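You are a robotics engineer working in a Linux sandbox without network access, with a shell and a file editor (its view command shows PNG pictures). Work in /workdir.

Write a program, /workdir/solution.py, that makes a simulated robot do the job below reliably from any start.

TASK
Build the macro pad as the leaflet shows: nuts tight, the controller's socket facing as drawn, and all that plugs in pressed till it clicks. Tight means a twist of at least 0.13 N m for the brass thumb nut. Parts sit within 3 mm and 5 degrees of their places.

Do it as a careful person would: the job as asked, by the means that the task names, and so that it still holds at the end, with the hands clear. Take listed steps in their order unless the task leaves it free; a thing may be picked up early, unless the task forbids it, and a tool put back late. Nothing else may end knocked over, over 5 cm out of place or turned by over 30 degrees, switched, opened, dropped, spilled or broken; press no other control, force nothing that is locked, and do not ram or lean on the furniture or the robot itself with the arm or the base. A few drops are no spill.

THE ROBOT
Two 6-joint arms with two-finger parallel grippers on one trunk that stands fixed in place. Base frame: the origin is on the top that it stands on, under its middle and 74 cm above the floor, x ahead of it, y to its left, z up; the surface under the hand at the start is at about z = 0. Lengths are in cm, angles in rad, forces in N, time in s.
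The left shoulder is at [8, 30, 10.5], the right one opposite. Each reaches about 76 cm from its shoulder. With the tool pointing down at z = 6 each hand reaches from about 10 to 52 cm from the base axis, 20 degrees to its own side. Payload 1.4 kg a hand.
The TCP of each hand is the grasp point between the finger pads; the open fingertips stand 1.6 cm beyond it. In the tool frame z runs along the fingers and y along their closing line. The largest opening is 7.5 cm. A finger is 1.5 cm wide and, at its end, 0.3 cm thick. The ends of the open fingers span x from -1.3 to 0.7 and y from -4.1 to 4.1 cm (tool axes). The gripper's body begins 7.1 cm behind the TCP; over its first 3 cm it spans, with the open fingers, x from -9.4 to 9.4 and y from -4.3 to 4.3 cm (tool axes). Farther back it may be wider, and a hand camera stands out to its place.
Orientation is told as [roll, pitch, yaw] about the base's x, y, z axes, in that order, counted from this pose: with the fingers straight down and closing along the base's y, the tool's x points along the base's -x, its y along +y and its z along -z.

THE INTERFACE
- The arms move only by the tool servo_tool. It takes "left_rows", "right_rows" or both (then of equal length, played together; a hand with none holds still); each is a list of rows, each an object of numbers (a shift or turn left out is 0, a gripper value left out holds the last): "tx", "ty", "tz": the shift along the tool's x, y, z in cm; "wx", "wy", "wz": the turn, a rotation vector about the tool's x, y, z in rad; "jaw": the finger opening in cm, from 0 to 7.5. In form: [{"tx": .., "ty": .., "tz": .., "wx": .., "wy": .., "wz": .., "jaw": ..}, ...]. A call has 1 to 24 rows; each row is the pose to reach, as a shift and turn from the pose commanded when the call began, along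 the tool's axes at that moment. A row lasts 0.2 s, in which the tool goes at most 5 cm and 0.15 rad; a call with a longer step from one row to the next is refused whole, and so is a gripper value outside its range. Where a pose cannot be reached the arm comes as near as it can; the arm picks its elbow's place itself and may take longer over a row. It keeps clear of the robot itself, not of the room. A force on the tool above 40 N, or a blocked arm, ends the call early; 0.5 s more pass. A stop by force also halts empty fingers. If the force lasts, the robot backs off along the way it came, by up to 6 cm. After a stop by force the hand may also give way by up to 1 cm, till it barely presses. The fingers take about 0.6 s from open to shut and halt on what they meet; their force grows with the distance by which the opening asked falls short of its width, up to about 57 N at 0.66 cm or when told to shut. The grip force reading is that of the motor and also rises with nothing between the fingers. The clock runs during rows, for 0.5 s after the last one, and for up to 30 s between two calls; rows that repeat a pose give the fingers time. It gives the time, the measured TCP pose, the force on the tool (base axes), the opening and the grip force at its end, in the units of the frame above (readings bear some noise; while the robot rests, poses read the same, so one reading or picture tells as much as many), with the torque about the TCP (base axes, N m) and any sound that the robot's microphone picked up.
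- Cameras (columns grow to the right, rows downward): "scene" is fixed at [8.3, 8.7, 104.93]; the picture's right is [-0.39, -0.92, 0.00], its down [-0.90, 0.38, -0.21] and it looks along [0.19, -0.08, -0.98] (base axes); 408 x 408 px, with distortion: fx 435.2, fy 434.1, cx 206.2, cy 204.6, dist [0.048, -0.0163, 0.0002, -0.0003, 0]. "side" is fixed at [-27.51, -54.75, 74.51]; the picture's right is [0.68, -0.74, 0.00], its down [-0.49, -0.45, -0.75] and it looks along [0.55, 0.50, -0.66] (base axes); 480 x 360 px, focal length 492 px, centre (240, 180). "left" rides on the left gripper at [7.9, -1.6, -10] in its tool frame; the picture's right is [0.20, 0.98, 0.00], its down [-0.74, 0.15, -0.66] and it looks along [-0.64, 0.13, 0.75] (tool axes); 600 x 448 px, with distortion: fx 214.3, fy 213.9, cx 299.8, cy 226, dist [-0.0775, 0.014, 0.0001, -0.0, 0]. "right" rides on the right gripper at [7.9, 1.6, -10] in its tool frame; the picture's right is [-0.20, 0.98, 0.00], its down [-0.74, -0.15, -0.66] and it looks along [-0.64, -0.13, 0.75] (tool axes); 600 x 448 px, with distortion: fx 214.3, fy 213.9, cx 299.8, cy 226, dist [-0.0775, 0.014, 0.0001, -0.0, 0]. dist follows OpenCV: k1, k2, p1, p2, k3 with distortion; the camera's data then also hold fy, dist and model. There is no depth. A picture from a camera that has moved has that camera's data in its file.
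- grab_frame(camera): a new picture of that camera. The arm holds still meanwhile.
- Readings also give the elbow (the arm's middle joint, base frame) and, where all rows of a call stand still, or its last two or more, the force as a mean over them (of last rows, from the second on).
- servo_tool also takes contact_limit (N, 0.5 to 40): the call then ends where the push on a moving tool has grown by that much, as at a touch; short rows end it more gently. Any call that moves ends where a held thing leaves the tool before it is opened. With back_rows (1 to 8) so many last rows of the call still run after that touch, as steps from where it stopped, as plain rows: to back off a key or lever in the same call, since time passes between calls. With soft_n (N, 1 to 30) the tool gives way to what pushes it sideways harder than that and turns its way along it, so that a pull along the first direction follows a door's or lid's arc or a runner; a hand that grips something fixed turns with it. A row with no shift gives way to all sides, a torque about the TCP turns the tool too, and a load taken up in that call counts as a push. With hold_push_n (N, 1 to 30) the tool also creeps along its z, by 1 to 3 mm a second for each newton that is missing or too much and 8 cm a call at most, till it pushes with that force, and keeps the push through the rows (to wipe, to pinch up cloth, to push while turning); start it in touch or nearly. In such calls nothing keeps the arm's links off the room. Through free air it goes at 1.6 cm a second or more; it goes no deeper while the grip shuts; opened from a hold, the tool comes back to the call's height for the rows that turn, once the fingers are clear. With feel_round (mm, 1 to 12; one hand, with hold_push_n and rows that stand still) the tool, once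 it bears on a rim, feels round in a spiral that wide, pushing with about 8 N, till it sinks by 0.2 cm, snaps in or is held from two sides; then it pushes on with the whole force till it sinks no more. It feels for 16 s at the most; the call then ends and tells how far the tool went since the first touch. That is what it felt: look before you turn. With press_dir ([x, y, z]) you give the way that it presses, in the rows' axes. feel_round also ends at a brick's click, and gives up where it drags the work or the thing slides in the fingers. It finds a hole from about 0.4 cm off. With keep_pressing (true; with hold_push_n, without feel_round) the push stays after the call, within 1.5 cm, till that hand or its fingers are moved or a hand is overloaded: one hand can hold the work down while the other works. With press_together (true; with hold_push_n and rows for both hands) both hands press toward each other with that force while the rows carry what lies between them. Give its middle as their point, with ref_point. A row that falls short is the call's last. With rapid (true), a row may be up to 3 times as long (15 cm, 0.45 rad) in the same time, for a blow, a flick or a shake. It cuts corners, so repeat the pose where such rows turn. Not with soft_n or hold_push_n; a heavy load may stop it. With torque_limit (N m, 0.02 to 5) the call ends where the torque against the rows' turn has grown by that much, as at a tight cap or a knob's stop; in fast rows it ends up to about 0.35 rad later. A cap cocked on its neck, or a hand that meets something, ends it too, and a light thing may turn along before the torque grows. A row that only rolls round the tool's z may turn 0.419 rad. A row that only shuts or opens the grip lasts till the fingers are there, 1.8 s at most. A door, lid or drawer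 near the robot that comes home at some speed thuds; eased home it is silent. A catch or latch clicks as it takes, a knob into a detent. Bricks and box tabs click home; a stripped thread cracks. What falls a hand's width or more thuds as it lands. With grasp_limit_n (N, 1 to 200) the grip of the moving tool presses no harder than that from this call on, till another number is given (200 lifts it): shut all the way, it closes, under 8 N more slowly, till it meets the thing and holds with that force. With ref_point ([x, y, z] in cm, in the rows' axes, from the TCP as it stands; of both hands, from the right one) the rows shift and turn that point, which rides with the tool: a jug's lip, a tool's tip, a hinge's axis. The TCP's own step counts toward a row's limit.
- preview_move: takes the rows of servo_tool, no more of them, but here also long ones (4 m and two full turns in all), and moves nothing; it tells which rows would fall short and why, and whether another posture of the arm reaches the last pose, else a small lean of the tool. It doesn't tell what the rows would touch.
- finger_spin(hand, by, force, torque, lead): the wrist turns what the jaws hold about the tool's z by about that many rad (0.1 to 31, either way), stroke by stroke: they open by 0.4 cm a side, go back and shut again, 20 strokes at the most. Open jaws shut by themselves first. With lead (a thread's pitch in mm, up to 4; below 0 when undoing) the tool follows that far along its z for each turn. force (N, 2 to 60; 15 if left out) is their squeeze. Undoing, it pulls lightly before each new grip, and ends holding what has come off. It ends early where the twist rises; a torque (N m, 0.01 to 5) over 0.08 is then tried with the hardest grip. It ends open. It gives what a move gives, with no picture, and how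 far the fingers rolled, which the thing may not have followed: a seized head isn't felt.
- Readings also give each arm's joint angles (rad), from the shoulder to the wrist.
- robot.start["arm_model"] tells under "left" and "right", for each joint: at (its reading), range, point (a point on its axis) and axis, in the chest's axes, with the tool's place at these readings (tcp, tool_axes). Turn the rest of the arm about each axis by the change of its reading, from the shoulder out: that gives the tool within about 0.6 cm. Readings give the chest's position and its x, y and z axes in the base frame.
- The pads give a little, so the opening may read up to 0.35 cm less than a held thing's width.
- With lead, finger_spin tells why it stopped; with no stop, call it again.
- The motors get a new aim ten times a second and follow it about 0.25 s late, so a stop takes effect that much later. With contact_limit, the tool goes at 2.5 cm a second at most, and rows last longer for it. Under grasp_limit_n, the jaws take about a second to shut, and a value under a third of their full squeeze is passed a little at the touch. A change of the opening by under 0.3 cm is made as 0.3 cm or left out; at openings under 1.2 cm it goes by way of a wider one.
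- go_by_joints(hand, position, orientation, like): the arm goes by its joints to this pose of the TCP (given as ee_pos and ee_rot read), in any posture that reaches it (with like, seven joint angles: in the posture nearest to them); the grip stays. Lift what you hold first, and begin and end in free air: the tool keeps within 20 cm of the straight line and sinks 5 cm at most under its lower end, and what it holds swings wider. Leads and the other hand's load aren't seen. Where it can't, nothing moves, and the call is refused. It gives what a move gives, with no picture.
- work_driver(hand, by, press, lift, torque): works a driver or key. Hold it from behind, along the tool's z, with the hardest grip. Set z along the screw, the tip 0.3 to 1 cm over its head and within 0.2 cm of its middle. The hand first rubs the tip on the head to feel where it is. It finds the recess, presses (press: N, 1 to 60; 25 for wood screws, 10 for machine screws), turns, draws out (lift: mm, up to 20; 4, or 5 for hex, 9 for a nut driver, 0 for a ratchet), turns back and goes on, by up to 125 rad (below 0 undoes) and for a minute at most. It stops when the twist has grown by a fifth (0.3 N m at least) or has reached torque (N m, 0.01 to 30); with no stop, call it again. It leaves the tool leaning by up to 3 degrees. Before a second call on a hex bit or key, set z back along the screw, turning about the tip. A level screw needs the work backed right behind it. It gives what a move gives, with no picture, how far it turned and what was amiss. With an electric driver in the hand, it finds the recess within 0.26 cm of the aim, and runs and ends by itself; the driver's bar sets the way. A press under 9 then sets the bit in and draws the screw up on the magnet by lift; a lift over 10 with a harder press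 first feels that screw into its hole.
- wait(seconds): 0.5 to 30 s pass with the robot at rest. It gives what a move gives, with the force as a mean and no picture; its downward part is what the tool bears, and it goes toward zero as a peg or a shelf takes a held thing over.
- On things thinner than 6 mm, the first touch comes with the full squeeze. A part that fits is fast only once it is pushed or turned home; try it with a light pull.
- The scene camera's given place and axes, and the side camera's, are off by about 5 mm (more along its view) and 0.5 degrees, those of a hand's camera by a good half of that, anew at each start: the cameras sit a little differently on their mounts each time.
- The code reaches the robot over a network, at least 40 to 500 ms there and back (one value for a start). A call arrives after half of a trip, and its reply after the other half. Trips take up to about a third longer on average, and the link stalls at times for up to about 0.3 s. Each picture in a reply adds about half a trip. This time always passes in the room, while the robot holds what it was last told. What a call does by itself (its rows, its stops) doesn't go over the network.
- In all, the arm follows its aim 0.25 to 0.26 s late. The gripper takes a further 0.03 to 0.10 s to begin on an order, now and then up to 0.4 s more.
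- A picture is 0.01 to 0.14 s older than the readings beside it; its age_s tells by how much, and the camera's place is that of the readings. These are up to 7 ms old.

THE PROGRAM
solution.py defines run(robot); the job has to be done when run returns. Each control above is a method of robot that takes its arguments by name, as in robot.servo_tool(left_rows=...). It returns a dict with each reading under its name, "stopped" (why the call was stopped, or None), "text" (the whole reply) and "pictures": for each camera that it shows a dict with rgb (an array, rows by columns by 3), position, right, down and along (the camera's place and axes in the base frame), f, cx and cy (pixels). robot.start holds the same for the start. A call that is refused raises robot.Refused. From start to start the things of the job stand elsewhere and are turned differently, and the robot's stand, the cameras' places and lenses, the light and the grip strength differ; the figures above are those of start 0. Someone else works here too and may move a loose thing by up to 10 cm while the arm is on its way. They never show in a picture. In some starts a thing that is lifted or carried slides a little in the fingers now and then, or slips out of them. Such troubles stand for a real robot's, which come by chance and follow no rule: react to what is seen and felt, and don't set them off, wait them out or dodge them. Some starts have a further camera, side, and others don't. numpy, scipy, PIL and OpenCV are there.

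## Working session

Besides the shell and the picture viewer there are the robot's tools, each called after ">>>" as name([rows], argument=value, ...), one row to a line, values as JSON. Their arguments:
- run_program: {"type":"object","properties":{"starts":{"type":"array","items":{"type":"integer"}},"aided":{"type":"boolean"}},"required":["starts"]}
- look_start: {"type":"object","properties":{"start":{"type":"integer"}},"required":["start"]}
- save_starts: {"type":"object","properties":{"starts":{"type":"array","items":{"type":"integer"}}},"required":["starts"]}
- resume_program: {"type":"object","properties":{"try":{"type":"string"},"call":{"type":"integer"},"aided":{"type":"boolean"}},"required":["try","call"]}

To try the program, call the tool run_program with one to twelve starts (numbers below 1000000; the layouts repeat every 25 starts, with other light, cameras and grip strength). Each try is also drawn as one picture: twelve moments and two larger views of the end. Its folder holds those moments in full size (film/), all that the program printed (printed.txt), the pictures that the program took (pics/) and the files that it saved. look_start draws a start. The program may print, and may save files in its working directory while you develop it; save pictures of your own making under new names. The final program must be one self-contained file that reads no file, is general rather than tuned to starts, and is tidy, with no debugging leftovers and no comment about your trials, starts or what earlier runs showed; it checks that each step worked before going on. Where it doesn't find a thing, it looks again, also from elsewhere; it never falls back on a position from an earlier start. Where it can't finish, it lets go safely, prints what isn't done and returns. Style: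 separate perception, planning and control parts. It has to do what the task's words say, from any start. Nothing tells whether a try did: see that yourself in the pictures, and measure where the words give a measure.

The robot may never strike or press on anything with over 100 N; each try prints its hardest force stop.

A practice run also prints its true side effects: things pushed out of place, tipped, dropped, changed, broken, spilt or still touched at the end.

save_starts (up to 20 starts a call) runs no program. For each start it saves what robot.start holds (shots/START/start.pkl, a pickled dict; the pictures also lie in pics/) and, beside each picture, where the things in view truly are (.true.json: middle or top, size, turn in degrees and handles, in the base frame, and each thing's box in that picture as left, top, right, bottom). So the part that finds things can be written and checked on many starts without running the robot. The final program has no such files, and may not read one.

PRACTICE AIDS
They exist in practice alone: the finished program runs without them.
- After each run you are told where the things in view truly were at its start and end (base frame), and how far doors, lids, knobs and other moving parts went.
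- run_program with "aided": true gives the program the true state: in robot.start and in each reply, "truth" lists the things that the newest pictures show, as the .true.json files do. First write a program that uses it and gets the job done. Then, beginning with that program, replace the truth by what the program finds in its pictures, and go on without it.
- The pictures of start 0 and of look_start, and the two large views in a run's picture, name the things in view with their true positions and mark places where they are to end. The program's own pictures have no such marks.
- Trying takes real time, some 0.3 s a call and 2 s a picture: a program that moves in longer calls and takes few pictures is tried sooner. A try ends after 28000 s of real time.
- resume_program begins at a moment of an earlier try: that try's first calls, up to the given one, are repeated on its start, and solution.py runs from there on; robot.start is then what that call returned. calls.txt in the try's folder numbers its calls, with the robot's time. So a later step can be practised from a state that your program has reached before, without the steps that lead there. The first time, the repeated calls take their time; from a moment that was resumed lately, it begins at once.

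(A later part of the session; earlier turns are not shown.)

```bash
cd /workdir && cat src/50_room.py src/33_parts.py src/34_atlas.py
```

```text
# ================================================================ planning: ways through the air

# The trunk between the arms, as balls (x, y, z, radius).
MAST = np.array([(0, 0, 0, 6.2), (0, 0, 3.5, 6.2), (0, 0, 8, 4.8), (0, 0, 12, 3.8)]
                + [(-0.25 * (z - 12), 0, z, 3.4) for z in range(16, 50, 4)], float)
BENCH_GAPS = (2.6, 4.4)           # from the table's right edge to the bench beside it: at the near end, and farther on
BENCH_PIPE = (3.7, 8.3, 1.1)      # a pipe along the bench: gap, z, radius
LEAFLET_SLOPE = 1.08
CRUISE = 8.6          # the grasp point's height between places
DETOURS = ((), (30.0,), (22.0,), (26.0, 0.8), (32.0, 0.4), (20.0, 0.4))      # inner radius, fan
NO_LOAD = np.zeros((0, 4))


def ball_gaps(first, second):
    return np.linalg.norm(first[:, None, :3] - second[:, :3], axis=-1) - first[:, None, 3] - second[:, 3]


def carry_balls(frame, balls):
    return np.c_[carry(frame, balls[:, :3]), balls[:, 3]]


def finger_balls(opening):
    slices = ((0, 0.2, 1.0, 0.6), (-0.7, 0.3, -0.5, 1.3), (-1.2, 0.6, -2.5, 1.7), (-3, 0.8, -4, 1.8),
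              (-0.8, 1.0, -5.5, 1.7), (-4.6, 1.0, -5.7, 1.7))
    return np.array([(x, side * (opening / 2 + y), z, radius) for x, y, z, radius in slices for side in (-1, 1)])


class Room:
    """What the arms have to keep clear of."""

    def __init__(self, scene):
        self.scene = scene

    def margin(self, balls):
        """The least gap between these balls and the furniture, the leaflets and the trunk."""
        x, y, z, radius = balls.T
        beyond = self.scene.table_end - y
        gaps = [np.interp(x, (10, 14), BENCH_GAPS) - beyond - radius, ball_gaps(balls, MAST),
                np.hypot(BENCH_PIPE[0] - beyond, BENCH_PIPE[1] - z) - BENCH_PIPE[2] - radius]
        if x.max() > 35:
            feet, places = self.scene.leaflets.T[:, :, None]
            front = (feet - x) * math.sin(LEAFLET_SLOPE) + z * math.cos(LEAFLET_SLOPE)
            gaps.append(np.hypot(np.maximum(front, 0), np.maximum(np.abs(y - places) - 1 - 0.09 * z, 0)) - radius)
        return min(gap.min() for gap in gaps)

    def headroom(self, balls):
        """The least gap between these balls and the things on the table."""
        low = balls[balls[:, 2] - balls[:, 3] < 6]
        return (low[:, 2] - low[:, 3] - np.maximum(self.scene.heights(low[:, :3], 1.5), 1.2)).min() if len(low) else math.inf

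    def clearance(self, body, hand, opening=WIDE_OPEN, load=NO_LOAD, others=NO_LOAD):
        """The least gap of an arm with its hand at this pose to the room, to itself and to other balls."""
        joints = body.posture(hand, 0.015)
        if joints is None:
            return -math.inf
        links, gripper = body.arm_balls(joints), body.hand_balls(joints)
        moving = np.vstack([gripper[:-2], carry_balls(hand, np.vstack([finger_balls(opening), load]))])
        whole = np.vstack([moving, gripper[-2:], links[11:]])
        return min(self.margin(whole), self.headroom(gripper), ball_gaps(moving, links[:10]).min(),
                   ball_gaps(whole, others).min(initial=99) - 1.0)

    def above(self, body, hand, height, *bulk):
        """A pose over another at about this height: straight above it if that is clear, else a little aside."""
        def worth(option):
            return min(self.clearance(body, option, *bulk), 1.5) - 0.15 * distance(option, hand) - 0.3 * max(height - option[2, 3], 0)

        straight = raised(body, hand, height)
        if worth(straight) > 1.0:
            return straight
        aside = [raised(body, shifted(*shift) @ hand, height) for reach in (2.5, 5.0) for shift in disc(reach, 0)[::3]]
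        return max([straight] + aside, key=worth)

    def parking(self, body):
        """Where a hand waits."""
        for bearing in np.sign(body.chain.foot[1]) * np.radians([45, 30, 15, 0]):
            hand = tool_pose([*(body.chain.foot + 22 * np.array([math.cos(bearing), math.sin(bearing)])), 11], bearing)
            if self.clearance(body, hand) > 3.5:
                break
        return hand


def raised(body, hand, height):
    """The pose above another at this height; where the arm can't get there, as high as it can."""
    for level in np.arange(height, hand[2, 3], -1.0):
        higher = body.leaning(shifted(z=level - hand[2, 3]) @ hand, 0.2)
        if higher is not None:
            return higher
    return hand


def sweep(body, start, end, inner=None, fan=math.pi):
    """Poses from one pose to another round the arm's foot, by way of an inner radius within a fan if one is given."""
    def polar(hand):
        away = hand[:2, 3] - body.chain.foot
        bearing = math.atan2(away[1], away[0])
        return np.array([norm(away), bearing, hand[2, 3], wrapped(hand_yaw(hand) - bearing)])

    marks = [polar(start), polar(end)]
    leans = [pose(rotation(-UP * hand_yaw(hand)) @ hand[:3, :3]) for hand in (start, end)]
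    if inner is not None:
        marks[1:1] = [np.r_[inner, np.clip(mark[1], -fan, fan), max(mark[2], CRUISE), mark[3]] for mark in marks]
    legs = [max(math.hypot(b[0] - a[0], (b[1] - a[1]) * max(a[0], b[0]), b[2] - a[2]) / 4.0,
                abs(b[1] + b[3] - a[1] - a[3]) / 0.135, abs(b[3] - a[3]) / 0.2, 1e-3) for a, b in zip(marks, marks[1:])]
    count = math.ceil(max(sum(legs), norm(turn_vector(inverse(leans[0]) @ leans[1])) / 0.1))
    stations, path = np.cumsum([0] + legs) / sum(legs), []
    for share in np.arange(1, count) / count:
        reach, bearing, height, turn = (np.interp(share, stations, values) for values in np.array(marks).T)
        spot = body.chain.foot + reach * np.array([math.cos(bearing), math.sin(bearing)])
        hand = flat_pose(*spot, height, bearing + turn) @ blend(*leans, share)
        leant = body.leaning(hand)
        path.append(hand if leant is None else leant)
    return path + [end]


def route(room, body, start, goal, opening=WIDE_OPEN, load=NO_LOAD, others=NO_LOAD):
    """Poses that lead up from the start, across and down to the goal; None if no way is clear."""
    def clear(hand):
        return room.clearance(body, hand, opening, load, others)

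    def sag(hand):
        return CRUISE - 3.6 - carry(hand, load[:, :3])[:, 2].min(initial=99)

    if clear(goal) < -0.5:
        return None
    first, last = (room.above(body, hand, CRUISE, opening, load, others) for hand in (start, goal))
    wanted, least = min(2.0, clear(first), clear(last)) - 0.4, min(0.0, clear(first), clear(last)) - 0.3
    ways = []
    for detour in DETOURS:
        path = sweep(body, first, last, *detour)
        gap = min(clear(hand) for hand in path)
        droop = max(map(sag, path)) - max(sag(first), sag(last), 0)
        if gap > least and droop < 1.6:
            ways.append((max(wanted - gap, droop), [first] + path + [goal]))
            if ways[-1][0] <= 0:
                break
    return min(ways, key=lambda way: way[0], default=(0, None))[1]


class Survey:
    """Chooses the places to look from, so that the table is seen twice and from many postures."""

    GOOD = 4.5      # pixels per cm
    LEAST_GAIN = {"left": 4, "right": 14}      # cells

    def __init__(self, room, lens, variant, near=None):
        self.room, self.lens, self.variant, self.grid = room, lens, variant, Grid(2.0)
        self.points = self.grid.points(0.5)
        x, y = self.grid.x, self.grid.y
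        wanted = (x > 1) & (x < 54) & (y < min(28, room.scene.kit_end)) if near is None else np.hypot(x - near[0, 3], y - near[1, 3]) < 13
        wanted &= np.hypot(x, y) > 7
        self.wanted = {"left": wanted & (y > -6), "right": wanted & (y < 8)}
        self.seen = np.zeros(self.grid.shape)
        self.candidates, self.rolls = {}, {"left": [], "right": []}

    def concerns(self, body):
        return self.wanted[body.side].sum() > 20

    def _cover(self, camera, clear):
        pixels = self.lens.project(carry(inverse(camera), self.points))
        steep = camera[2, 3] / np.linalg.norm(self.points - camera[:3, 3], axis=-1)
        return clear(pixels) & (level_sharpness(self.lens, camera, self.points) * steep > self.GOOD)

    def add(self, view):
        self.rolls[view.body.side].append(view.body.joints(view.reading)[5])
        self.seen += self._cover(view.camera, lambda pixels: view.shows(pixels, 12))

    def _prepare(self, body):
        free = cv2.erode(beside_gripper(self.lens, body, WIDE_OPEN), np.ones((25, 25)), borderValue=0)
        found = []
        for reach, bearing, turn, pitch in itertools.product(
                (17, 25, 33, 39), np.radians(np.arange(-100, 101, 20) + 7 * self.variant % 20), (-1.7, -0.85, 0, 0.85, 1.7), (0.25, 0)):
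            spot = body.chain.foot + reach * np.array([math.cos(bearing), math.sin(bearing)])
            hand = tool_pose([*spot, 11.5], bearing + turn, pitch)
            joints = body.posture(hand, 0.06)
            if joints is not None:
                cover = self._cover(hand @ body.camera_in_hand(),
                                    lambda pixels: sample(free, pixels, cv2.INTER_NEAREST, cv2.BORDER_CONSTANT) > 0)
                found.append((hand, joints, cover))
        return found

    def next_way(self, body, start, others):
        """The way to the pose that shows most of the wanted cells still unseen; None if none is worth it."""
        if body.side not in self.candidates:
            self.candidates[body.side] = self._prepare(body)
        need = np.select([self.seen == 0, self.seen == 1], [1.0, 0.3]) * self.wanted[body.side]
        need *= self.grid.y > self.room.scene.table_end
        options, here = self.candidates[body.side], body.chain.solve(start, stretch=True)
        gains = np.array([need[cover].sum() for _, _, cover in options])
        effort = np.array([1 + 0.12 * np.abs(joints - here).max()
                           + 0.3 * (np.abs(self.rolls[body.side] - joints[5]) < 0.6).sum() for _, joints, _ in options])
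        for index in np.argsort(-gains / effort):
            hand = options[index][0]
            if gains[index] >= self.LEAST_GAIN[body.side] and self.room.clearance(body, hand, others=others) > 3.5:
                way = route(self.room, body, start, hand, others=others)
                if way is not None:
                    del options[index]
                    return way
        return None


# ================================================================ perception: small parts

BLOB_HEIGHT = 0.75
ON_TABLE = np.array([0.5, 0.5, 0.03, 0.005, 0.005, 0.3])      # how far a part on the table may be from a first guess
IN_HAND = np.array([0.2, 0.2, 0.03, 0.001, 0.001, 0.001])     # the same in the fingers, which square it up

PAINT_WEIGHTS = np.array([0.3, 1.5, 2.0])                    # hue counts most, since shadows and glare change the brightness

Find = collections.namedtuple("Find", "part score frame")


def find_blobs(view, shade):
    """The places of the patches of a shade that are about as large as a small part."""
    low, high = np.array(SHADES[shade], np.float32).T
    mask = cv2.inRange(view.tones, low - TONE_BLUR / 2, high + TONE_BLUR / 2) & (255 * (view.clearance > 2)).astype(np.uint8)
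    _, _, stats, middles = cv2.connectedComponentsWithStats(cv2.morphologyEx(mask, cv2.MORPH_CLOSE, np.ones((5, 5))))
    places = view.on_plane(middles[1:], BLOB_HEIGHT)
    scales = view.lens.focal[0] / carry(inverse(view.camera), places)[:, 2]
    areas, spans = stats[1:, 4] / scales ** 2, stats[1:, 2:4].max(1) / scales
    return places[(areas > 0.35) & (stats[1:, 4] > 8) & (spans < 6.5) & (view.sharpness(places) > 3)]


def closest_views(views, place, count):
    """The views that show a small place best."""
    ring = place + disc(1.2, 0)[::3]
    worth = np.array([view.sharpness(place) * (view.camera[2, 3] / norm(view.camera[:3, 3] - place))
                      * view.shows(view.project(ring), 3).mean() ** 2 for view in views])
    return [views[i] for i in np.argsort(-worth)[:count] if worth[i] > max(1.0, 0.55 * worth.max())]


def resemblance(view, part, frame):
    """How well a drawing of the part's colour at this pose matches the view: 1 at best."""
    pixels = view.project(carry(frame, part.corners))
    corner = np.floor(pixels.min(0)) - 4
    width, height = np.minimum(np.ceil(pixels.max(0)) + 5 - corner, 200).astype(int)
    drawing = np.zeros((3 * height, 3 * width), np.uint8)
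    for solid, value in [(part.corners, 255)] + [(solid, 0) for solid in part.trim]:
        fill_hull(drawing, 3 * (view.project(carry(frame, solid)) - corner) + 1, value)
    drawn = cv2.GaussianBlur(cv2.resize(drawing, (width, height), interpolation=cv2.INTER_AREA) / 255, (0, 0), 1.0)
    window = np.stack(np.meshgrid(np.arange(width), np.arange(height)), -1) + corner
    shown, rgb = view.shows(window, 2), sample(view.rgb, window)
    drawn, tone = drawn[shown], tones(rgb[shown])
    own = likeness(tone, part.shades[0]) * drawn
    if own.sum() < 1:
        return 0.0
    tint = (tone - NEUTRAL) * ([1, 0, 0] if part is KNOB else [0, 1, 2])
    usual = own @ tint / own.sum()
    seen = np.clip(tint @ usual / (usual @ usual), 0, 1)
    for shade in part.shades[1:]:
        seen = np.maximum(seen, drawn * likeness(tone, shade))
    return (1 - ((seen - drawn) ** 2).sum() / (drawn ** 2).sum()) * min(1.0, own.sum() / drawn.sum() / part.share)


def fit_part(views, part, place):
    """The pose on the table near a place at which a part best matches the views."""
    fits = []
    for yaw in np.arange(0, math.pi / max(part.turns // 2, 1), 0.53) if part.turns else [0]:
        fit = Fit(views, part, flat_pose(*place[:2], 0, yaw), ON_TABLE, (8, 5, 4, 3, 2))
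        for turned in (fit.frame, fit.frame @ HALF_TURN) if part.turns == 1 else (fit.frame,):
            looks = np.mean(sorted(resemblance(view, part, turned) for view in views)[-2:])
            fits.append((0.75 * looks + 0.25 * fit.agreeing / max(fit.shown, 20), levelled(turned, 0)))
    return Find(part, *max(fits, key=lambda fit: fit[0]))


class Patch:
    """The piece of a view round a small part, to which paintings of the part are compared."""

    def __init__(self, view, shade, place):
        pixels = view.project(place + disc(2.1, -0.3, 0.5))
        self.view, self.corner = view, np.floor(pixels.min(0))
        self.size = np.minimum(np.ceil(pixels.max(0)) - self.corner, 160).astype(int)
        window = np.stack(np.meshgrid(*map(np.arange, self.size)), -1) + self.corner
        rgb, self.shown = sample(view.rgb, window), view.shows(window, 2)
        self.tones = tones(rgb)
        own, bare = likeness(self.tones, shade) * self.shown + 1e-6, table_like(self.tones) * self.shown + 1e-6
        own *= np.linalg.norm(self.tones[..., 1:], axis=-1) ** 4
        own, bare = (np.tensordot(weights, rgb, 2) / weights.sum() for weights in (own, bare))
        self.paints = np.array([bare, own, [0.25 * bare[0]] * 3, [1.5 * bare[0]] * 3], np.float32)
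        self.weights = PAINT_WEIGHTS / max(norm(tones(own)[1:]), 0.3)
        self.blank = self.misfit(self.paints[0])

    def misfit(self, painting):
        square = (((self.tones - tones(painting)) * self.weights) ** 2).sum(-1)[self.shown]
        return (square / (square + 1)).sum()

    def gain(self, thing, frame):
        """How much better the thing at this pose explains the patch than bare table does, in square cm."""
        to_camera = inverse(self.view.camera) @ frame @ thing.lie
        canvas = np.zeros((3 * self.size[1], 3 * self.size[0]), np.uint8)
        for solid, paint in thing.solids[::1 if inverse(to_camera)[2, 3] > 0.6 else -1]:
            fill_hull(canvas, 3 * (self.view.lens.project(carry(to_camera, solid)) - self.corner) + 1, paint)
        painting = cv2.GaussianBlur(cv2.resize(self.paints[canvas], tuple(self.size), interpolation=cv2.INTER_AREA), (0, 0), 1.0)
        return (self.blank - self.misfit(painting)) * (to_camera[2, 3] / self.view.lens.focal[0]) ** 2


def fit_stance(patches, thing, place):
    """The pose on the table near a place at which a painting of a thing best matches the patches, with its gain."""
    def climb(gain, spot, strides):
        for stride in strides:
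            for _ in range(4):
                tries = [spot + way * stride * axis for axis in np.eye(3) for way in (1, -1)]
                better, there = max(((worth(other), other) for other in tries), key=lambda pair: pair[0])
                if better <= gain:
                    break
                gain, spot = better, there
        return gain, spot

    def worth(spot):
        return np.mean([patch.gain(thing, flat_pose(spot[0], spot[1], 0, 0.7 * spot[2])) for patch in patches])

    starts = [np.r_[place[:2], yaw / 0.7] for yaw in np.arange(0, 2 * math.pi / thing.turns, math.pi / 6)]
    rough = sorted((climb(worth(spot), spot, (0.3,)) for spot in starts), key=lambda pair: -pair[0])
    gain, spot = max((climb(*pair, (0.15, 0.07, 0.03)) for pair in rough[:3]), key=lambda pair: pair[0])
    return gain, flat_pose(spot[0], spot[1], 0, 0.7 * spot[2])


def find_toppled(views, part, place):
    """How a part lies at a place if it has toppled there; None if it has not."""
    patches = [Patch(view, part.shades[0], place) for view in views]
    upright = max(fit_stance(patches, other, place)[0] for other in PARTS if other.solids and other.shades == part.shades)
    gain, frame, form = max(((*fit_stance(patches, form, place), form) for form in part.toppled), key=lambda fit: fit[0])
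    return Find(form, 0.8, frame) if gain > max(0.4, upright * (1.1 if part is DISPLAY else 0.92)) else None


def find_parts(views, shades, allowed, unsteady):
    """For each patch of these shades in an allowed place, the part that it is most like; unsteady parts may have toppled."""
    finds = []
    for shade in shades:
        places = np.vstack([find_blobs(view, shade) for view in views])
        places = places[allowed(places[:, 0], places[:, 1])]
        while len(places):
            close = np.linalg.norm(places[:, None] - places, axis=-1) < 1.0
            place = np.median(places[close[close.sum(1).argmax()]], 0)
            places = places[np.linalg.norm(places - place, axis=1) > 1.6]
            near = closest_views(views, place, 3)
            if near:
                fits = [fit_part(near, part, place) for part in PARTS if shade in part.shades]
                finds.append(max(fits, key=lambda find: find.score))
                finds += filter(None, (find_toppled(near, part, place) for part in unsteady if shade == part.shades[0]))
    kept = []
    for find in sorted(finds, key=lambda find: (find.part in PARTS, -find.score)):
        if find.score > find.part.least and all(distance(find.frame, other.frame) > 1.4 for other in kept):
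            kept.append(find)
    return kept


def in_hand(view, thing, guess):
    """The pose of a thing in the fingers; None if the view does not show it well."""
    if thing in LAYERS:
        fit = Sighting(view, thing, guess, 0.3)
        if fit.good:
            return fit.frame
        lengthwise = (inverse(fit.frame) @ guess)[0, 3]      # with both ends hidden, the view can't tell this
        return fit.frame @ shifted(x=lengthwise) if fit.agreeing >= max(45, 0.6 * fit.shown) else None
    fit = Fit([view], thing, guess, IN_HAND, (5, 3, 2, 2))
    if fit.agreeing < 0.3 * fit.shown:      # it may have slid along the pads
        guesses = [shifted(*slide * view.hand[:3, 0]) @ guess for slide in (-0.8, -0.4, 0.4, 0.8)]
        fit = max((Fit([view], thing, slid, IN_HAND, (5, 3, 2, 2)) for slid in guesses), key=lambda fit: fit.agreeing)
    return fit.frame if fit.agreeing >= max(7, 0.65 * fit.shown) else None


# ================================================================ perception: the arms' errors

TIE_HEIGHT = 1.0
VIEW_NOISE = np.array([0.04] * 3 + [0.0025] * 3)      # what the arm's model leaves open in any one view


def tie_points(views):
    """Corners that two views both show: (view, other view, pixels in the one, pixels in the other)."""
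    grid, half, reach = Grid(0.2, (-4, 50), (-90, 50)), 10, 18
    points, maps = grid.points(TIE_HEIGHT), []
    for view in views:
        pixels = view.project(points)
        clear = view.shows(pixels, 3) & (view.sharpness(points) > 3.5)
        flat = np.clip(sample(view.rgb, pixels), 0, 255).astype(np.uint8) * clear[..., None]
        clear = cv2.erode(clear.astype(np.uint8), np.ones((2 * half + 1,) * 2), borderValue=0)
        strength = sum(cv2.cornerMinEigenVal(np.ascontiguousarray(flat[..., c]), 7) for c in range(3)) * clear
        peaks = np.argwhere((strength == cv2.dilate(strength, np.ones((15, 15)))) & (strength > 1.5e-3))
        maps.append((flat, clear, peaks))
        view.forget()
    ties = []
    for i, j in itertools.combinations(range(len(views)), 2):
        (flat, _, peaks), (other, clear, _), pairs = maps[i], maps[j], []
        for row, column in peaks[clear[tuple(peaks.T)] > 0]:
            top, left = max(row - half - reach, 0), max(column - half - reach, 0)
            patch = flat[row - half:row + half + 1, column - half:column + half + 1]
            score = cv2.matchTemplate(other[top:row + half + reach + 1, left:column + half + reach + 1],
                                      patch, cv2.TM_CCOEFF_NORMED)
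            _, best, _, at = cv2.minMaxLoc(score)
            if best > 0.7 and cv2.circle(score, at, 6, -1, -1).max() < best - 0.08:
                pairs.append([(column, row), (left + at[0] + half, top + at[1] + half)])
        if pairs:
            places = np.insert(grid.place(pairs), 2, TIE_HEIGHT, -1)
            ties.append((views[i], views[j], views[i].project(places[:, 0]), views[j].project(places[:, 1])))
    return ties


class Landmark:
    """A plate that stays where it is while views are taken of it."""

    def __init__(self, frame, rest_heights=()):
        self.frame, self.rest_heights, self.sightings = frame, rest_heights, []


class Atlas:
    """Finds the arms' errors, and the landmarks' poses with them, from what the views agree on."""

    def __init__(self, bodies):
        self.bodies, self.views, self.landmarks = bodies, [], []
        self.size = len(Body.SPREAD)

    def _span(self, view):
        first = self.bodies.index(view.body) * self.size
        return slice(first, first + self.size)

    def _step(self, curvature, slope):
        """Adds what is known of the errors beforehand, and moves them to where all agrees best."""
        count = len(self.bodies) * self.size
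        firmness = np.tile(Body.SPREAD ** -2, len(self.bodies))
        curvature[np.arange(count), np.arange(count)] += firmness
        slope[:count] += firmness * np.concatenate([body.errors for body in self.bodies])
        for index, body in enumerate(self.bodies):      # straight ahead of an arm, its readings are out by millimetres only
            span, ahead = slice(index * self.size, (index + 1) * self.size), np.r_[body.chain.foot + [34, 0], 12]
            effect = (adjoint(shifted(*-ahead)) @ body.error_twists(tool_pose(ahead)))[:3]
            curvature[span, span] += effect.T @ effect / 0.5 ** 2
            slope[span] += effect.T @ (body.hand(tool_pose(ahead))[:3, 3] - ahead) / 0.5 ** 2
        step = -np.linalg.solve(curvature, slope)
        for body, change in zip(self.bodies, step[:count].reshape(-1, self.size)):
            body.errors += change
        for view in self.views:
            view.update()
        return step[count:]

    def settle_ties(self, ties):
        """A first calibration, to a few millimetres."""
        count = len(self.bodies) * self.size
        for scale in (2.0, 1.2, 0.8, 0.5, 0.35, 0.25, 0.2):
            twists = {id(view): view.body.error_twists(view.reading) for view in self.views}
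            curvature, slope = np.zeros((count, count)), np.zeros(count)
            for first, second, *pixels in ties:
                gap, parallax, effect = 0, 0, np.zeros((len(pixels[0]), 2, count))
                for view, seen, sign in zip((first, second), pixels, (1, -1)):
                    spot = view.on_plane(seen, TIE_HEIGHT)
                    lean = (spot - view.camera[:3, 3])[:, :2] / (TIE_HEIGHT - view.camera[2, 3])
                    twist = twists[id(view)]
                    moved = twist[:3] + np.cross(twist[3:].T, spot[:, None]).transpose(0, 2, 1)
                    effect[:, :, self._span(view)] += sign * (moved[:, :2] - lean[:, :, None] * moved[:, 2:])
                    gap, parallax = gap + sign * spot[:, :2], parallax + sign * lean
                firm = np.linalg.inv(scale ** 2 * np.eye(2) + 0.6 ** 2 * parallax[:, :, None] * parallax[:, None])
                firm /= 1 + np.einsum("ni,nij,nj->n", gap, firm, gap)[:, None, None]
                curvature += np.einsum("nia,nib->ab", effect, firm @ effect, optimize=True)
                slope += np.einsum("nia,nij,nj->a", effect, firm, gap)
            self._step(curvature, slope)

    def settle(self, rounds=3):
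        """The fine calibration, from the plates' outlines."""
        count = len(self.bodies) * self.size
        total = count + 6 * len(self.landmarks)
        twists = {id(view): view.body.error_twists(view.reading) for view in self.views}
        for _ in range(rounds):
            curvature, slope = np.zeros((total, total)), np.zeros(total)
            for index, mark in enumerate(self.landmarks):
                own = slice(count + 6 * index, count + 6 * index + 6)
                into_mark = adjoint(inverse(mark.frame))
                for sighting in mark.sightings:
                    firm, pull = sighting.linearised(mark.frame)
                    span, effect = self._span(sighting.view), -into_mark @ twists[id(sighting.view)]
                    curvature[own, own] += firm
                    curvature[own, span] += firm @ effect
                    curvature[span, own] += effect.T @ firm
                    curvature[span, span] += effect.T @ firm @ effect
                    slope[own] += pull
                    slope[span] += effect.T @ pull
                firm, pull = resting(mark.frame, mark.rest_heights)
                curvature[own, own] += firm
                slope[own] += pull
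            for mark, step in zip(self.landmarks, self._step(curvature, slope).reshape(-1, 6)):
                mark.frame = mark.frame @ twisted(step)


def resting(frame, heights):
    """Curvature and slope that draw a plate that is nearly level to the nearest height at which it can rest."""
    gap = np.zeros(6)
    spread = np.array([3.0, 3.0, 3.0, 0.5, 0.5, 0.5])
    if len(heights) and tilt_of(frame) < 0.06:
        lean = frame[:3, :3].T @ UP
        gap[2:5] = min((frame[2, 3] - height for height in heights), key=abs), lean[1], -lean[0]
        spread[2:5] = 0.03, 0.004, 0.002
    firm = np.diag(1 / (spread ** 2 + gap ** 2))
    return firm, firm @ gap
```

```bash
cd /workdir && cat ck.py rec.py vw.py lg.sh mkdev.sh mkexp.sh build.sh; cat devtail.py
```

```text
from rec import *
import lib, gzip, time
def load(run, step):
    class U(pickle.Unpickler):
        def persistent_load(self, k): return None if k == 'robot' else NAMED[k]
        def find_class(self, m, n): return getattr(lib,n) if isinstance(getattr(lib,n.split('.')[0],None), type) and '.' not in n else super().find_class(m, n)
    return U(gzip.open(f'/workdir/runs/{run}/'+(f'step{step:02}' if step!='last' else 'last')+'.pkl.gz')).load()
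def show(f): return f"{f[:3,3]} y{np.degrees(yaw_of(f)):.0f} t{np.degrees(tilt_of(f)):.1f}"
setattr(lib.Handler,'<lambda>',lib.Handler.permits)
from lib import *
from dev import *
np.set_printoptions(suppress=True,linewidth=200,precision=2)
NAMED={t.name:t for t in LAYERS+PARTS}; NAMED.update({f'{p.name}#{i}': t for p in PARTS for i, t in enumerate(p.toppled)})
def recs(run):
    f=open(glob.glob(f'/workdir/runs/{run}')[0]+'/recs.pkl','rb'); o=[]
    while True:
        try: o.append(pickle.load(f))
        except Exception: return o
def start(s): return pickle.load(open(f'/workdir/shots/{s%25}/start.pkl','rb'))
def views_of(run, s, calibrated=True):
    """Views of a dev run, rebuilt from its pictures and records"""
    d=glob.glob(f'/workdir/runs/{run}')[0]; R=recs(run); S=start(s)
    fs=sorted((f[:-4] for f in glob.glob(d+'/pics/*.png') if not f.split('/')[-1].startswith('000')),key=lambda f:int(f.split('/')[-1].split('_')[0]))
    B={k:Body(k,S) for k in ('left','right')}; out=[]
    class Lazy:
        def __len__(s): return min(len(R),len(fs))
        def __getitem__(s,i):
            if i>=len(s): raise IndexError
            r=R[i]; b=Body(r['side'],S); b.errors=r['errors']; b.mount=r['mount']; assert fs[i].endswith(r['side'])
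            v=View(loadpic(fs[i]),b,r['reading'],r['opening'],r['balls'],r['table']); v.rec=r; v.file=fs[i]; return v
    return Lazy()
# vw.py run start call,call,... [cols] [scale] [box]: views with believed outlines
import sys
from rec import *
run,s=sys.argv[1],int(sys.argv[1].split('start')[1]); calls=eval('['+sys.argv[2]+']'); cols=int(sys.argv[3]); sc=float(sys.argv[4]); box=eval(sys.argv[5]) if len(sys.argv)>5 else (0,0,600,448)
V=views_of(run,s); R=recs(run); ims=[]
for c in calls:
    i=min(range(len(V)),key=lambda i:abs(R[i]['call']-c)); v=V[i]; r=v.rec
    im=(255*(v.raw[...,::-1]/255.)**.75).astype(np.uint8); im=up(im[box[1]:box[3],box[0]:box[2]],sc)
    def dots(P,col):
        for p in (v.project(P)-box[:2]+.5)*sc-.5:
            if np.abs(p).max()<5000: cv2.circle(im,tuple(int(x) for x in p.round()),0 if sc<1.5 else 1,col,-1)
    if len(sys.argv)<7:
        if r['thing']:
            t=NAMED[r['thing']]; dots(carry(v.hand@r['held'],t.points if t in LAYERS else t.corners),(0,0,255))
        if r['pad'] is not None: t=NAMED[r['top']]; dots(carry(r['pad']@shifted(z=LAYER_TOP[t]),t.points),(0,255,255))
    ims.append(cv2.putText(im,f"c{r['call']} {r['where']}",(3,14),0,.5,(0,255,255)))
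cv2.imwrite('v/a.png',montage(ims,cols))
#!/bin/bash
# lg.sh run from_call to_call [width] [exclude regex]
awk -v a=$2 -v b=$3 '{c=substr($2,2)+0; if (c>=a && c<=b) print}' runs/$1/log.txt | grep -vE "${5:-zzzz}" | sed -e 's/np.float64//g; s/  */ /g; s/\[ /[/g; s/ \]/]/g; s/true-bel/tb/; s/the commanded pose is now the measured one//; s/.\(_run_module_as_main\|_run_code\|<module>\|attempt\).,//g' | cut -c1-${4:-200}
#!/bin/bash
# ./mkdev.sh "limit=600, stop_on_trouble=True"
cd /workdir; ./build.sh || exit 1; d=/workdir/snap/$(date +%H%M%S); mkdir -p $d
(cat lib.py; sed "s|^#OPTIONS|OPT.update($1)|" devtail.py) > $d/prog.py
echo "import sys; sys.path.insert(0,'$d')
from prog import run" > solution.py; rm -f tmp/stop tmp/fails; cd tmp; python3 -c "import sys; sys.path.insert(0,'..'); import solution"
#!/bin/bash
# ./mkexp.sh < code  (code defines run(robot), with all of prog's names)
cd /workdir; ./build.sh || exit 1; d=/workdir/snap/$(date +%H%M%S); mkdir -p $d
(cat lib.py devtail.py; cat) > $d/prog.py
echo "import sys; sys.path.insert(0,'$d')
from prog import run" > solution.py; rm -f tmp/stop; cd tmp; python3 -c "import sys; sys.path.insert(0,'..'); import solution"
#!/bin/bash
cd /workdir; cat src/*.py > lib.py; python3 -c "import lib"

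# ------------------------------------------------ development wrappers (not part of the final program)
import pickle, time, traceback, os, json, gzip, copy
np.set_printoptions(suppress=True, linewidth=200, precision=2, floatmode='maxprec')
OPT = dict(limit=1e9, stop_on_trouble=False, last_step=None, resume=None)
#OPTIONS
class D: quiet = False; preview = ''; t0 = time.time(); t = 0; calls = 0; truth = []; reply = {}; log = open('log.txt', 'w', buffering=1); step = 0; B = None; recs = open('recs.pkl', 'wb')
class Enough(BaseException): pass
def P(*a): print(f"{D.t:6.1f} c{D.calls}", *a, file=D.log)
def deg(t): return t * [1, 1, 1, 57.3, 57.3, 57.3]
def show(f): return f"{f[:3,3]} y{np.degrees(yaw_of(f)):.0f} t{np.degrees(tilt_of(f)):.1f}"
TN = {'base': 'macro pad base', 'circuit board': 'green circuit board', 'spacer': 'white spacer', 'switch plate': 'macro pad switch plate', 'top frame': 'orange top frame', 'controller': 'blue controller board'}
def true_of(thing, near):
    n = TN.get(thing.name, thing.name.replace(' switch', ' key switch'))
    c = [t for t in D.truth if n in t['name']]
    if not c: return 'true ?'
    t = min(c, key=lambda t: norm(np.array(t['centre']) - near[:3, 3]))
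    mid = (thing.corners[:, 2].min() * (thing in LAYERS) + max(thing.relief(np.zeros(3), 20), 1.5 * ('switch' in thing.name and thing not in LAYERS), 1.2 * (thing is CONTROLLER))) / 2
    d = np.array(t['centre']) - carry(near, [0, 0, mid])
    return f"true-bel {d} dy{wrapped(t['yaw'] - np.degrees(yaw_of(near)), 360 / (thing.turns or 3600)):.0f} tilt{t['tilt']}"
NAMED = {t.name: t for t in LAYERS + PARTS}
NAMED.update({f'{p.name}#{i}': t for p in PARTS for i, t in enumerate(p.toppled)}); KEYS = {t: k for k, t in NAMED.items()}
class Pk(pickle.Pickler):
    def persistent_id(self, o):
        if isinstance(o, (Plate, Part)): return KEYS[o]
        if isinstance(o, Spy): return 'robot'
    def reducer_override(self, o):
        if isinstance(o, View):
            d = {k: v for k, v in vars(o).items() if k not in ('rgb', 'tones', 'clearance')}
            if 'raw' in d and all(o is not v for v in D.B.scene.views[-1:]): d['ground'] = o.ground; d.pop('raw'); d.pop('free')
            return View.__new__, (View,), d
        return NotImplemented
def checkpoint(name):
    with gzip.open(name + '.pkl.gz', 'wb', 1) as f: Pk(f).dump(D.B)
def load_checkpoint(path, robot):
    class U(pickle.Unpickler):
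        def persistent_load(self, k): return robot if k == 'robot' else NAMED[k]
        def find_class(self, m, n): return globals()[n] if n.split('.')[0] in globals() and isinstance(globals().get(n), type) else super().find_class(m, n)
    return U(gzip.open(path)).load()
class Spy:
    def __init__(s, r): s.r, s.start, s.Refused = r, r.start, r.Refused
    def __getattr__(s, name):
        def call(**k):
            if time.time() - D.t0 > OPT['limit'] or os.path.exists('/workdir/tmp/stop'): raise Enough()
            r = getattr(s.r, name)(**k); D.calls += 1; D.t = r.get('t', D.t); D.truth = r.get('truth') or D.truth
            if name == 'preview_move':
                D.preview = r['text'][:150]
                if 'every row' not in r['text'] and not D.quiet: P('   preview', r['text'])
            elif name != 'grab_frame':
                D.reply = r; x = [l for l in r['text'].split('\n') if l and not l.startswith(('left_', 'right_', 'left joints', 'right joints', 'chest', 't:', 'stops so far'))]
                if x: P('   !', x)
            return r
        return call
def wrap(owner, name):
    def deco(f):
        old = owner[name] if isinstance(owner, dict) else getattr(owner, name)
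        new = lambda *a, **k: f(old, *a, **k); new.__name__ = name
        owner.__setitem__(name, new) if isinstance(owner, dict) else setattr(owner, name, new)
    return deco
G = globals()
def feel(arm): return f"w{arm.opening} gf{D.reply.get(arm.side+'_finger_force')} F{D.reply.get(arm.side+'_contact_force')}"
@wrap(Trouble, '__init__')
def _(old, self, *a):
    old(self, *a); P('TROUBLE', *a, [f.name for f in traceback.extract_stack() if f.name not in ('_', '<lambda>', 'run')][-5:])
    for arm in D.B.handler.arms:
        if arm.thing: P('   held', show(arm.hand @ arm.held), true_of(arm.thing, arm.hand @ arm.held), feel(arm))
        elif arm.grasp: P('   fingers', show(arm.hand), feel(arm))
    if OPT['stop_on_trouble']: raise Enough()
@wrap(Arm, 'look')
def _(old, arm):
    v = old(arm); S = D.B.scene
    pickle.dump(dict(call=D.calls, side=arm.side, reading=arm.reading, opening=arm.opening, errors=arm.body.errors.copy(), mount=arm.body.mount, balls=v.robot_balls, table=v.table,
                     thing=arm.thing and KEYS[arm.thing], held=arm.held, top=S.top and S.top.name, pad=S.pad if S.top in S.marks else None, truth=D.truth, step=D.step,
                     where=[f.name for f in traceback.extract_stack() if f.name not in ('_', '<lambda>', 'look')][-1]), D.recs); D.recs.flush()
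    return v
@wrap(Handler, 'tour')
def _(old, *a, **k):
    v = old(*a, **k); P('tour', len(v), 'views'); return v
@wrap(Scene, 'take_stock')
def _(old, S, views):
    old(S, views); P('table', S.table_end, round(S.kit_end), 'leaflet', S.leaflets[S.leaflets[:, 1] < S.kit_end, 0].min())
    P('plates', *[f"{p.name[:4]} {show(m.frame)} n{len(m.sightings)};" for p, m in S.marks.items()])
    P('finds', *[f"{f.part.name} {f.score:.2f} {f.frame[:2,3].round(0)};" for f in S.finds])
@wrap(Scene, 'search')
def _(old, S, thing, views, near):
    old(S, thing, views, near); f = S.whereabouts(thing); P('search', KEYS[S.finds_of(thing)[0].part] if S.finds_of(thing) else thing.name, len(views), 'views:', None if f is None else show(f) + ' ' + true_of(thing, f))
@wrap(Scene, 'confirm')
def _(old, S, thing, frame, view):
    f = old(S, thing, frame, view)
    P('  confirm', 'NO ' + true_of(thing, frame) if f is None else f"{deg(twist_of(inverse(frame) @ f))} {true_of(thing, f)}", [f'{KEYS[x.part][-2:]} {x.score:.2f}' for x in S.finds if x.part.whole is thing.whole]); return f
@wrap(Handler, 'take')
def _(old, H, m):
    thing, frame = m.thing, m.frame; g = m.grasp; P('take', KEYS[thing], show(frame), m.body.side, f"cost {m.cost:.1f} yaw {np.degrees(g.yaw):.0f} at {g.hand[:3,3]} pitch {np.degrees(math.acos(min(-g.hand[2,2],1))):.0f} fit={g.fitting} touch={g.touching}")
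    arm = old(H, m)
    if arm: P('  taken', feel(arm), 'held', deg(twist_of(g.hand @ arm.held)), true_of(thing, arm.hand @ arm.held))
    return arm
@wrap(Handler, 'put_down')
def _(old, H, arm, place):
    t = arm.thing; P('put', t.name, show(place)); old(H, arm, place); f = H.scene.last_seen[t.whole]; P('  put', show(f), true_of(t, f))
@wrap(Handler, 'shove')
def _(old, H, plate, frame, s):
    P('SHOVE', plate.name, show(frame), round(s.cost, 1), s.body.side, [h[:3, 3] for h in s.hands], s.drag); old(H, plate, frame, s); P('  shoved', true_of(plate, frame))
@wrap(Arm, 'swing')
def _(old, arm, hand):
    P('SWING', show(arm.hand)); old(arm, hand); P('  swung', arm.miss(hand))
@wrap(Fit, '__init__')
def _(old, f, *a):
    old(f, *a); D.fit = f
@wrap(G, 'in_hand')
def _(old, view, thing, guess):
    r = old(view, thing, guess); f = D.fit; P('  in hand', 'ok' if r is not None else 'NO', f"{f.agreeing}/{f.shown}", deg(twist_of(view.hand) * 0 + np.r_[view.hand[:3, :3].T @ (f.frame - guess)[:3, 3], view.hand[:3, :3].T @ turn_vector(f.frame @ inverse(guess))]), true_of(thing, guess if r is None else r)); return r
@wrap(Scene, 'pad_in')
def _(old, S, view):
    was = S.pad; r = old(S, view); f = D.fit; P('  pad', f"{f.agreeing}/{f.shown} good={f.good}", 'NO' if r[0] is None else deg(twist_of(inverse(was) @ r[0]))[[0, 1, 2, 5]]); return r
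@wrap(Scene, 'note_laid')
def _(old, S, plate, frame, pad, view):
    r = old(S, plate, frame, pad, view); f = D.fit; P('  laid', r, f"{f.agreeing}/{f.shown}", deg(twist_of(inverse(frame) @ f.frame)), true_of(plate, frame)); return r
@wrap(Builder, 'thread')
def _(old, B, arm, target, across):
    r = old(B, arm, target, across); P('  thread', r is not None, across, deg(twist_of(inverse(B.scene.pad @ target) @ arm.hand @ arm.held)), feel(arm)); return r
@wrap(Fitter, 'touch_rim')
def _(old, F, across, yaw, errors):
    h = F.arm.held; r = old(F, across, yaw, errors); P('  rim', F.offset(), 'held moved', (F.arm.held - h)[:3, 3], feel(F.arm), true_of(F.seat.part, F.arm.hand @ F.arm.held), f"yaw {np.degrees(wrapped(hand_yaw(F.arm.hand) - yaw_of(F.pad))):.0f}", r, f"err {errors[-1]:.2f}"); return r
@wrap(Handler, 'permits')
def _(old, H, m):
    D.quiet = True; r = old(H, m); D.quiet = False; g = m.grasp; P('  permits', r, m.body.side, f"cost {m.cost:.1f} yaw {np.degrees(g.yaw):.0f} lean {g.way[:2]} z {g.hand[2,3]:.1f}", '' if r else D.preview); return r
@wrap(Handler, 'shut')
def _(old, H, arm, thing):
    z = arm.hand[2, 3]; old(H, arm, thing)
    if thing in PARTS: P(f'  shut w{arm.opening} tips {arm.hand[2, 3] - FINGERTIP:.2f} moved {arm.hand[2, 3] - z:.2f}')
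@wrap(Fitter, 'seek')
def _(old, F, search, hops):
    D.hops = []; D.F = F; r = old(F, search, hops); D.F = None; P('  seek', r, len(D.hops), *D.hops); return r
@wrap(Arm, 'nudge')
def _(old, arm, s, **k):
    old(arm, s, **k)
    if getattr(D, 'F', None): D.hops.append(D.F.offset())
    elif arm.thing in LAYERS and len(s) > 20: P('  wiggle', deg(twist_of(inverse(D.B.scene.pad @ shifted(z=POST_TOP + arm.thing.thickness)) @ arm.hand @ arm.held)), feel(arm))
@wrap(Handler, 'close_on')
def _(old, H, arm, thing, frame, grasp, rise):
    r = old(H, arm, thing, frame, grasp, rise)
    if thing in PARTS: P('  closed', feel(arm), deg(twist_of(inverse(frame @ grasp.hand) @ arm.hand)))
    return r
@wrap(Fitter, 'work_in')
def _(old, F):
    c = D.calls; old(F)
    if D.calls > c: D.hops.append(f'W{F.offset()[2]:.2f}')
@wrap(Fitter, 'press')
def _(old, F):
    old(F); r = F.clicked(); P('  home' if F.arm.thing else '  TOP', r, F.offset(), feel(F.arm), true_of(F.seat.part, F.arm.hand @ F.arm.held)); return r
@wrap(Arm, 'twirl')
def _(old, arm, place, yaw, jaw, step, **k):
    y = hand_yaw(arm.hand); r = old(arm, place, yaw, jaw, step, **k)
    if k != {'rapid': True}:
        n = sorted((t for t in D.truth if 'nut' in t['name']), key=lambda t: norm(np.array(t['centre']) - place))[:1]
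        P('  twirl', r, k.get('torque_limit'), f"{wrapped(hand_yaw(arm.hand) - y):.2f}", arm.hand[:3, 3] - place, feel(arm), 'Tz', D.reply[arm.side + '_torque'][2], [(t['centre'][2], t['yaw']) for t in n])
    return r
def failed():
    open('/workdir/tmp/fails', 'a').write('x')
    if os.path.getsize('/workdir/tmp/fails') >= OPT.get('most_fails', 99): open('/workdir/tmp/stop', 'w')
def run(robot):
    spy = Spy(robot); first = 0
    try:
        if OPT['resume']:
            D.B = B = load_checkpoint(OPT['resume'], spy); first = int(OPT['resume'].split('step')[-1][:2]); r = spy.wait(seconds=.5)
            for arm in B.handler.arms: arm._note(r); arm.stuck = False
        else: D.B = B = Builder(spy)
        for D.step, (name, step, args) in list(enumerate(B.steps()))[first:]:
            P(f"===== {D.step} {name} (real {time.time() - D.t0:.0f} s, cpu {time.process_time():.0f})")
            if D.step in OPT.get('skip', ()): continue
            if D.step: checkpoint(f'step{D.step:02}')
            if B.attempt(step, args): 
                P('GAVE UP'); print('gave up', name); failed()
                if D.step < 8 or not OPT.get('go_on'): break
            if D.step == OPT['last_step']: break
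        else: P('DONE'); print('done')
        B.attempt(B.withdraw, ())
    except Enough: P('ENOUGH'); checkpoint('last')
    except Exception: P('EXCEPTION', traceback.format_exc()); print('exception'); failed(); checkpoint('last')
    P(f"end real {time.time() - D.t0:.0f} s")
def restore(robot, run, step):
    D.t0 = time.time()
    spy = Spy(robot); D.B = B = load_checkpoint(f'/workdir/runs/{run}/step{step:02}.pkl.gz' if step != 'last' else f'/workdir/runs/{run}/last.pkl.gz', spy); r = spy.wait(seconds=.5)
    for arm in B.handler.arms: arm._note(r); arm.stuck = False
    return B
setattr(Handler,'<lambda>',Handler.permits)
```

```bash
cd /workdir && ls runs/059_start40 | head -40; head -40 runs/059_start40/log.txt | cut -c1-260; ls shots
```

```text
calls.txt
film
film.png
last.pkl.gz
log.txt
pics
printed.txt
recs.pkl
solution.py
step01.pkl.gz
step02.pkl.gz
step03.pkl.gz
step04.pkl.gz
step05.pkl.gz
step06.pkl.gz
step07.pkl.gz
step08.pkl.gz
step09.pkl.gz
step10.pkl.gz
step11.pkl.gz
step12.pkl.gz
step13.pkl.gz
step14.pkl.gz
step15.pkl.gz
step16.pkl.gz
step17.pkl.gz
step18.pkl.gz
step19.pkl.gz
step20.pkl.gz
step21.pkl.gz
   0.0 c0 ===== 0 look round (real 0 s, cpu 0)
  73.2 c35 tour 18 views
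  73.2 c35 table -66.0 9 leaflet 49.0
  73.2 c35 plates top  [41.17 -4.51  1.49] y90 t0.1 n7; swit [24.17 -4.47  1.53] y-90 t0.3 n9; circ [ 26.63 -50.83   1.35] y-74 t0.1 n10; spac [ 37.29 -51.38   0.96] y92 t14.5 n7; cork [ 40.21 -27.37   1.4 ] y91 t0.1 n8; base [ 15.75 -17.21   0.89] y89 t0.0 n1
  73.2 c35 finds red keycap 0.96 [ 34. -29.]; knob 0.96 [ 18. -32.]; yellow switch 0.95 [ 13. -42.]; yellow keycap 0.95 [ 24. -22.]; green switch 0.95 [ 27. -38.]; blue keycap 0.94 [34. -7.]; red switch 0.92 [ 46. -27.]; nut 0.92 [30. -8.]; nut 0.87 [ 26. -33.
  73.2 c35 ===== 1 set up the base (real 140 s, cpu 15)
  87.9 c37   permits True right cost 0.4 yaw 0 lean [0. 0.] z 0.7 
  87.9 c38   permits True right cost 0.9 yaw 0 lean [0. 0.] z 0.8 
  93.4 c41   permits True left cost 0.9 yaw 180 lean [0. 0.] z 0.8 
  93.4 c42   permits True left cost 1.7 yaw 180 lean [0. 0.] z 0.8 
  93.4 c42 take base [ 15.75 -17.21   0.89] y89 t0.0 right cost 0.4 yaw 0 at [0.   0.   0.68] pitch 0 fit=True touch=True
  99.1 c44   confirm [ 0.12 -0.01 -0.02 -0.02 -0.12  0.13] true-bel [ 0.03 -0.11  0.02] dy-0 tilt0 []
 112.1 c56   in hand ok 88/92 [ 0.08 -0.02 -0.02 -0.37 -0.14  0.01] true-bel [-0.01  0.11 -0.08] dy0 tilt1
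 112.1 c56   taken w5.58 gf52.8 F[-0.6, -1.3, -5.7] held [-0.2  -0.02 -0.1   0.37 -0.14 -0.01] true-bel [-0.    0.09 -0.08] dy0 tilt1
 112.1 c56 put base [16.   -6.    0.89] y89 t0.0
 121.3 c63   put [16.   -6.02  0.89] y89 t0.0 true-bel [-0.    0.02  0.  ] dy0 tilt0
 121.3 c63 ===== 2 lay the cork sheet (real 209 s, cpu 18)
 121.3 c63 take cork sheet [ 40.19 -27.38   1.4 ] y91 t0.1 right cost 0.2 yaw 0 at [0.   0.   0.96] pitch 0 fit=True touch=False
 127.2 c65   confirm [ 0.01  0.08 -0.01 -0.59 -0.16 -0.01] true-bel [-0.01 -0.03  0.01] dy-0 tilt0 []
 138.5 c76   in hand ok 102/109 [ 0.02 -0.01 -0.03 -0.75  0.07  0.15] true-bel [-0.04 -0.04  0.  ] dy-0 tilt0
 138.5 c76   taken w5.55 gf13.5 F[-1.3, 0.1, -1.7] held [ 0.03 -0.01  0.11  0.75  0.07 -0.15] true-bel [-0.02 -0.05  0.  ] dy-0 tilt0
 141.8 c78   in hand ok 102/109 [-0.   -0.    0.    0.01 -0.07 -0.04] true-bel [ 0.04 -0.11  0.04] dy-0 tilt0
 141.8 c78   pad 99/99 good=True [ 0.03  0.1  -0.05 -0.02]
 148.7 c84   in hand ok 106/110 [ 0.    0.    0.01  0.11 -0.24  0.03] true-bel [ 0.06 -0.16  0.01] dy-0 tilt1
 148.7 c84   thread True (0, 0) [ 0.   -0.05  1.6  -0.42 -0.55 -0.03] w5.55 gf13.3 F[-0.1, -0.2, 0.6]
 152.9 c88   laid True 138/143 [-0.19 -0.09  0.05  0.05  0.02 -0.49] true-bel [ 0.05 -0.13  0.06] dy-0 tilt0
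 152.9 c88 ===== 3 lay the circuit board (real 276 s, cpu 19)
 152.9 c88 take circuit board [ 26.59 -50.82   1.36] y-74 t0.1 right cost 1.7 yaw 90 at [5.4  0.   1.73] pitch 0 fit=True touch=False
 158.3 c90   confirm [-0.07 -0.02  0.03 -1.   -0.14 -0.08] true-bel [-0.07 -0.05 -0.01] dy0 tilt0 []
 169.1 c101   in hand ok 130/132 [ 0.01 -0.04 -0.01 -0.58 -0.69 -0.32] true-bel [-0.08 -0.12 -0.07] dy-0 tilt0
 169.1 c101   taken w1.08 gf52.7 F[0.2, -0.7, -1.5] held [ 0.04  0.03 -0.05  0.69  0.58  0.32] true-bel [-0.09 -0.11 -0.07] dy-0 tilt0
 173.9 c103   in hand ok 130/132 [-0.01  0.01  0.01  0.07 -0.06  0.03] true-bel [ 0.09 -0.14 -0.  ] dy-1 tilt1
 173.9 c103   pad 143/146 good=True [-0.01 -0.01 -0.07 -0.  ]
 179.4 c108   in hand ok 128/132 [-0.01  0.01 -0.04 -0.32 -0.22  0.04] true-bel [ 0.09 -0.15 -0.07] dy-0 tilt0
 179.4 c108   thread True (0, 0) [ 0.02 -0.02  1.31  0.38  0.34 -0.  ] w1.08 gf53.7 F[0.0, -0.6, 0.2]
 183.7 c112   laid True 132/138 [ 0.14 -0.05  0.03 -0.67 -0.01 -0.08] true-bel [ 0.08 -0.18  0.1 ] dy-0 tilt0
 183.7 c112 ===== 4 lay the spacer (real 340 s, cpu 20)
 183.7 c112 take spacer [ 37.24 -51.37   0.95] y92 t14.4 right cost 1.1 yaw 180 at [0.   0.   1.52] pitch 0 fit=True touch=True
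 189.5 c114   confirm [ 0.02  0.02 -0.07  0.42 -0.05 -0.11] true-bel [-0.06 -0.05  0.02] dy-0 tilt14 []
 204.7 c128   in hand ok 190/203 [ 0.21 -0.01 -0.02 -0.78 -0.38 -0.18] true-bel [-0.05 -0.08  0.04] dy-0 tilt14
0
1
10
11
12
13
14
15
16
17
18
19
2
20
21
22
23
24
25
26
27
3
4
5
6
7
8
9
```

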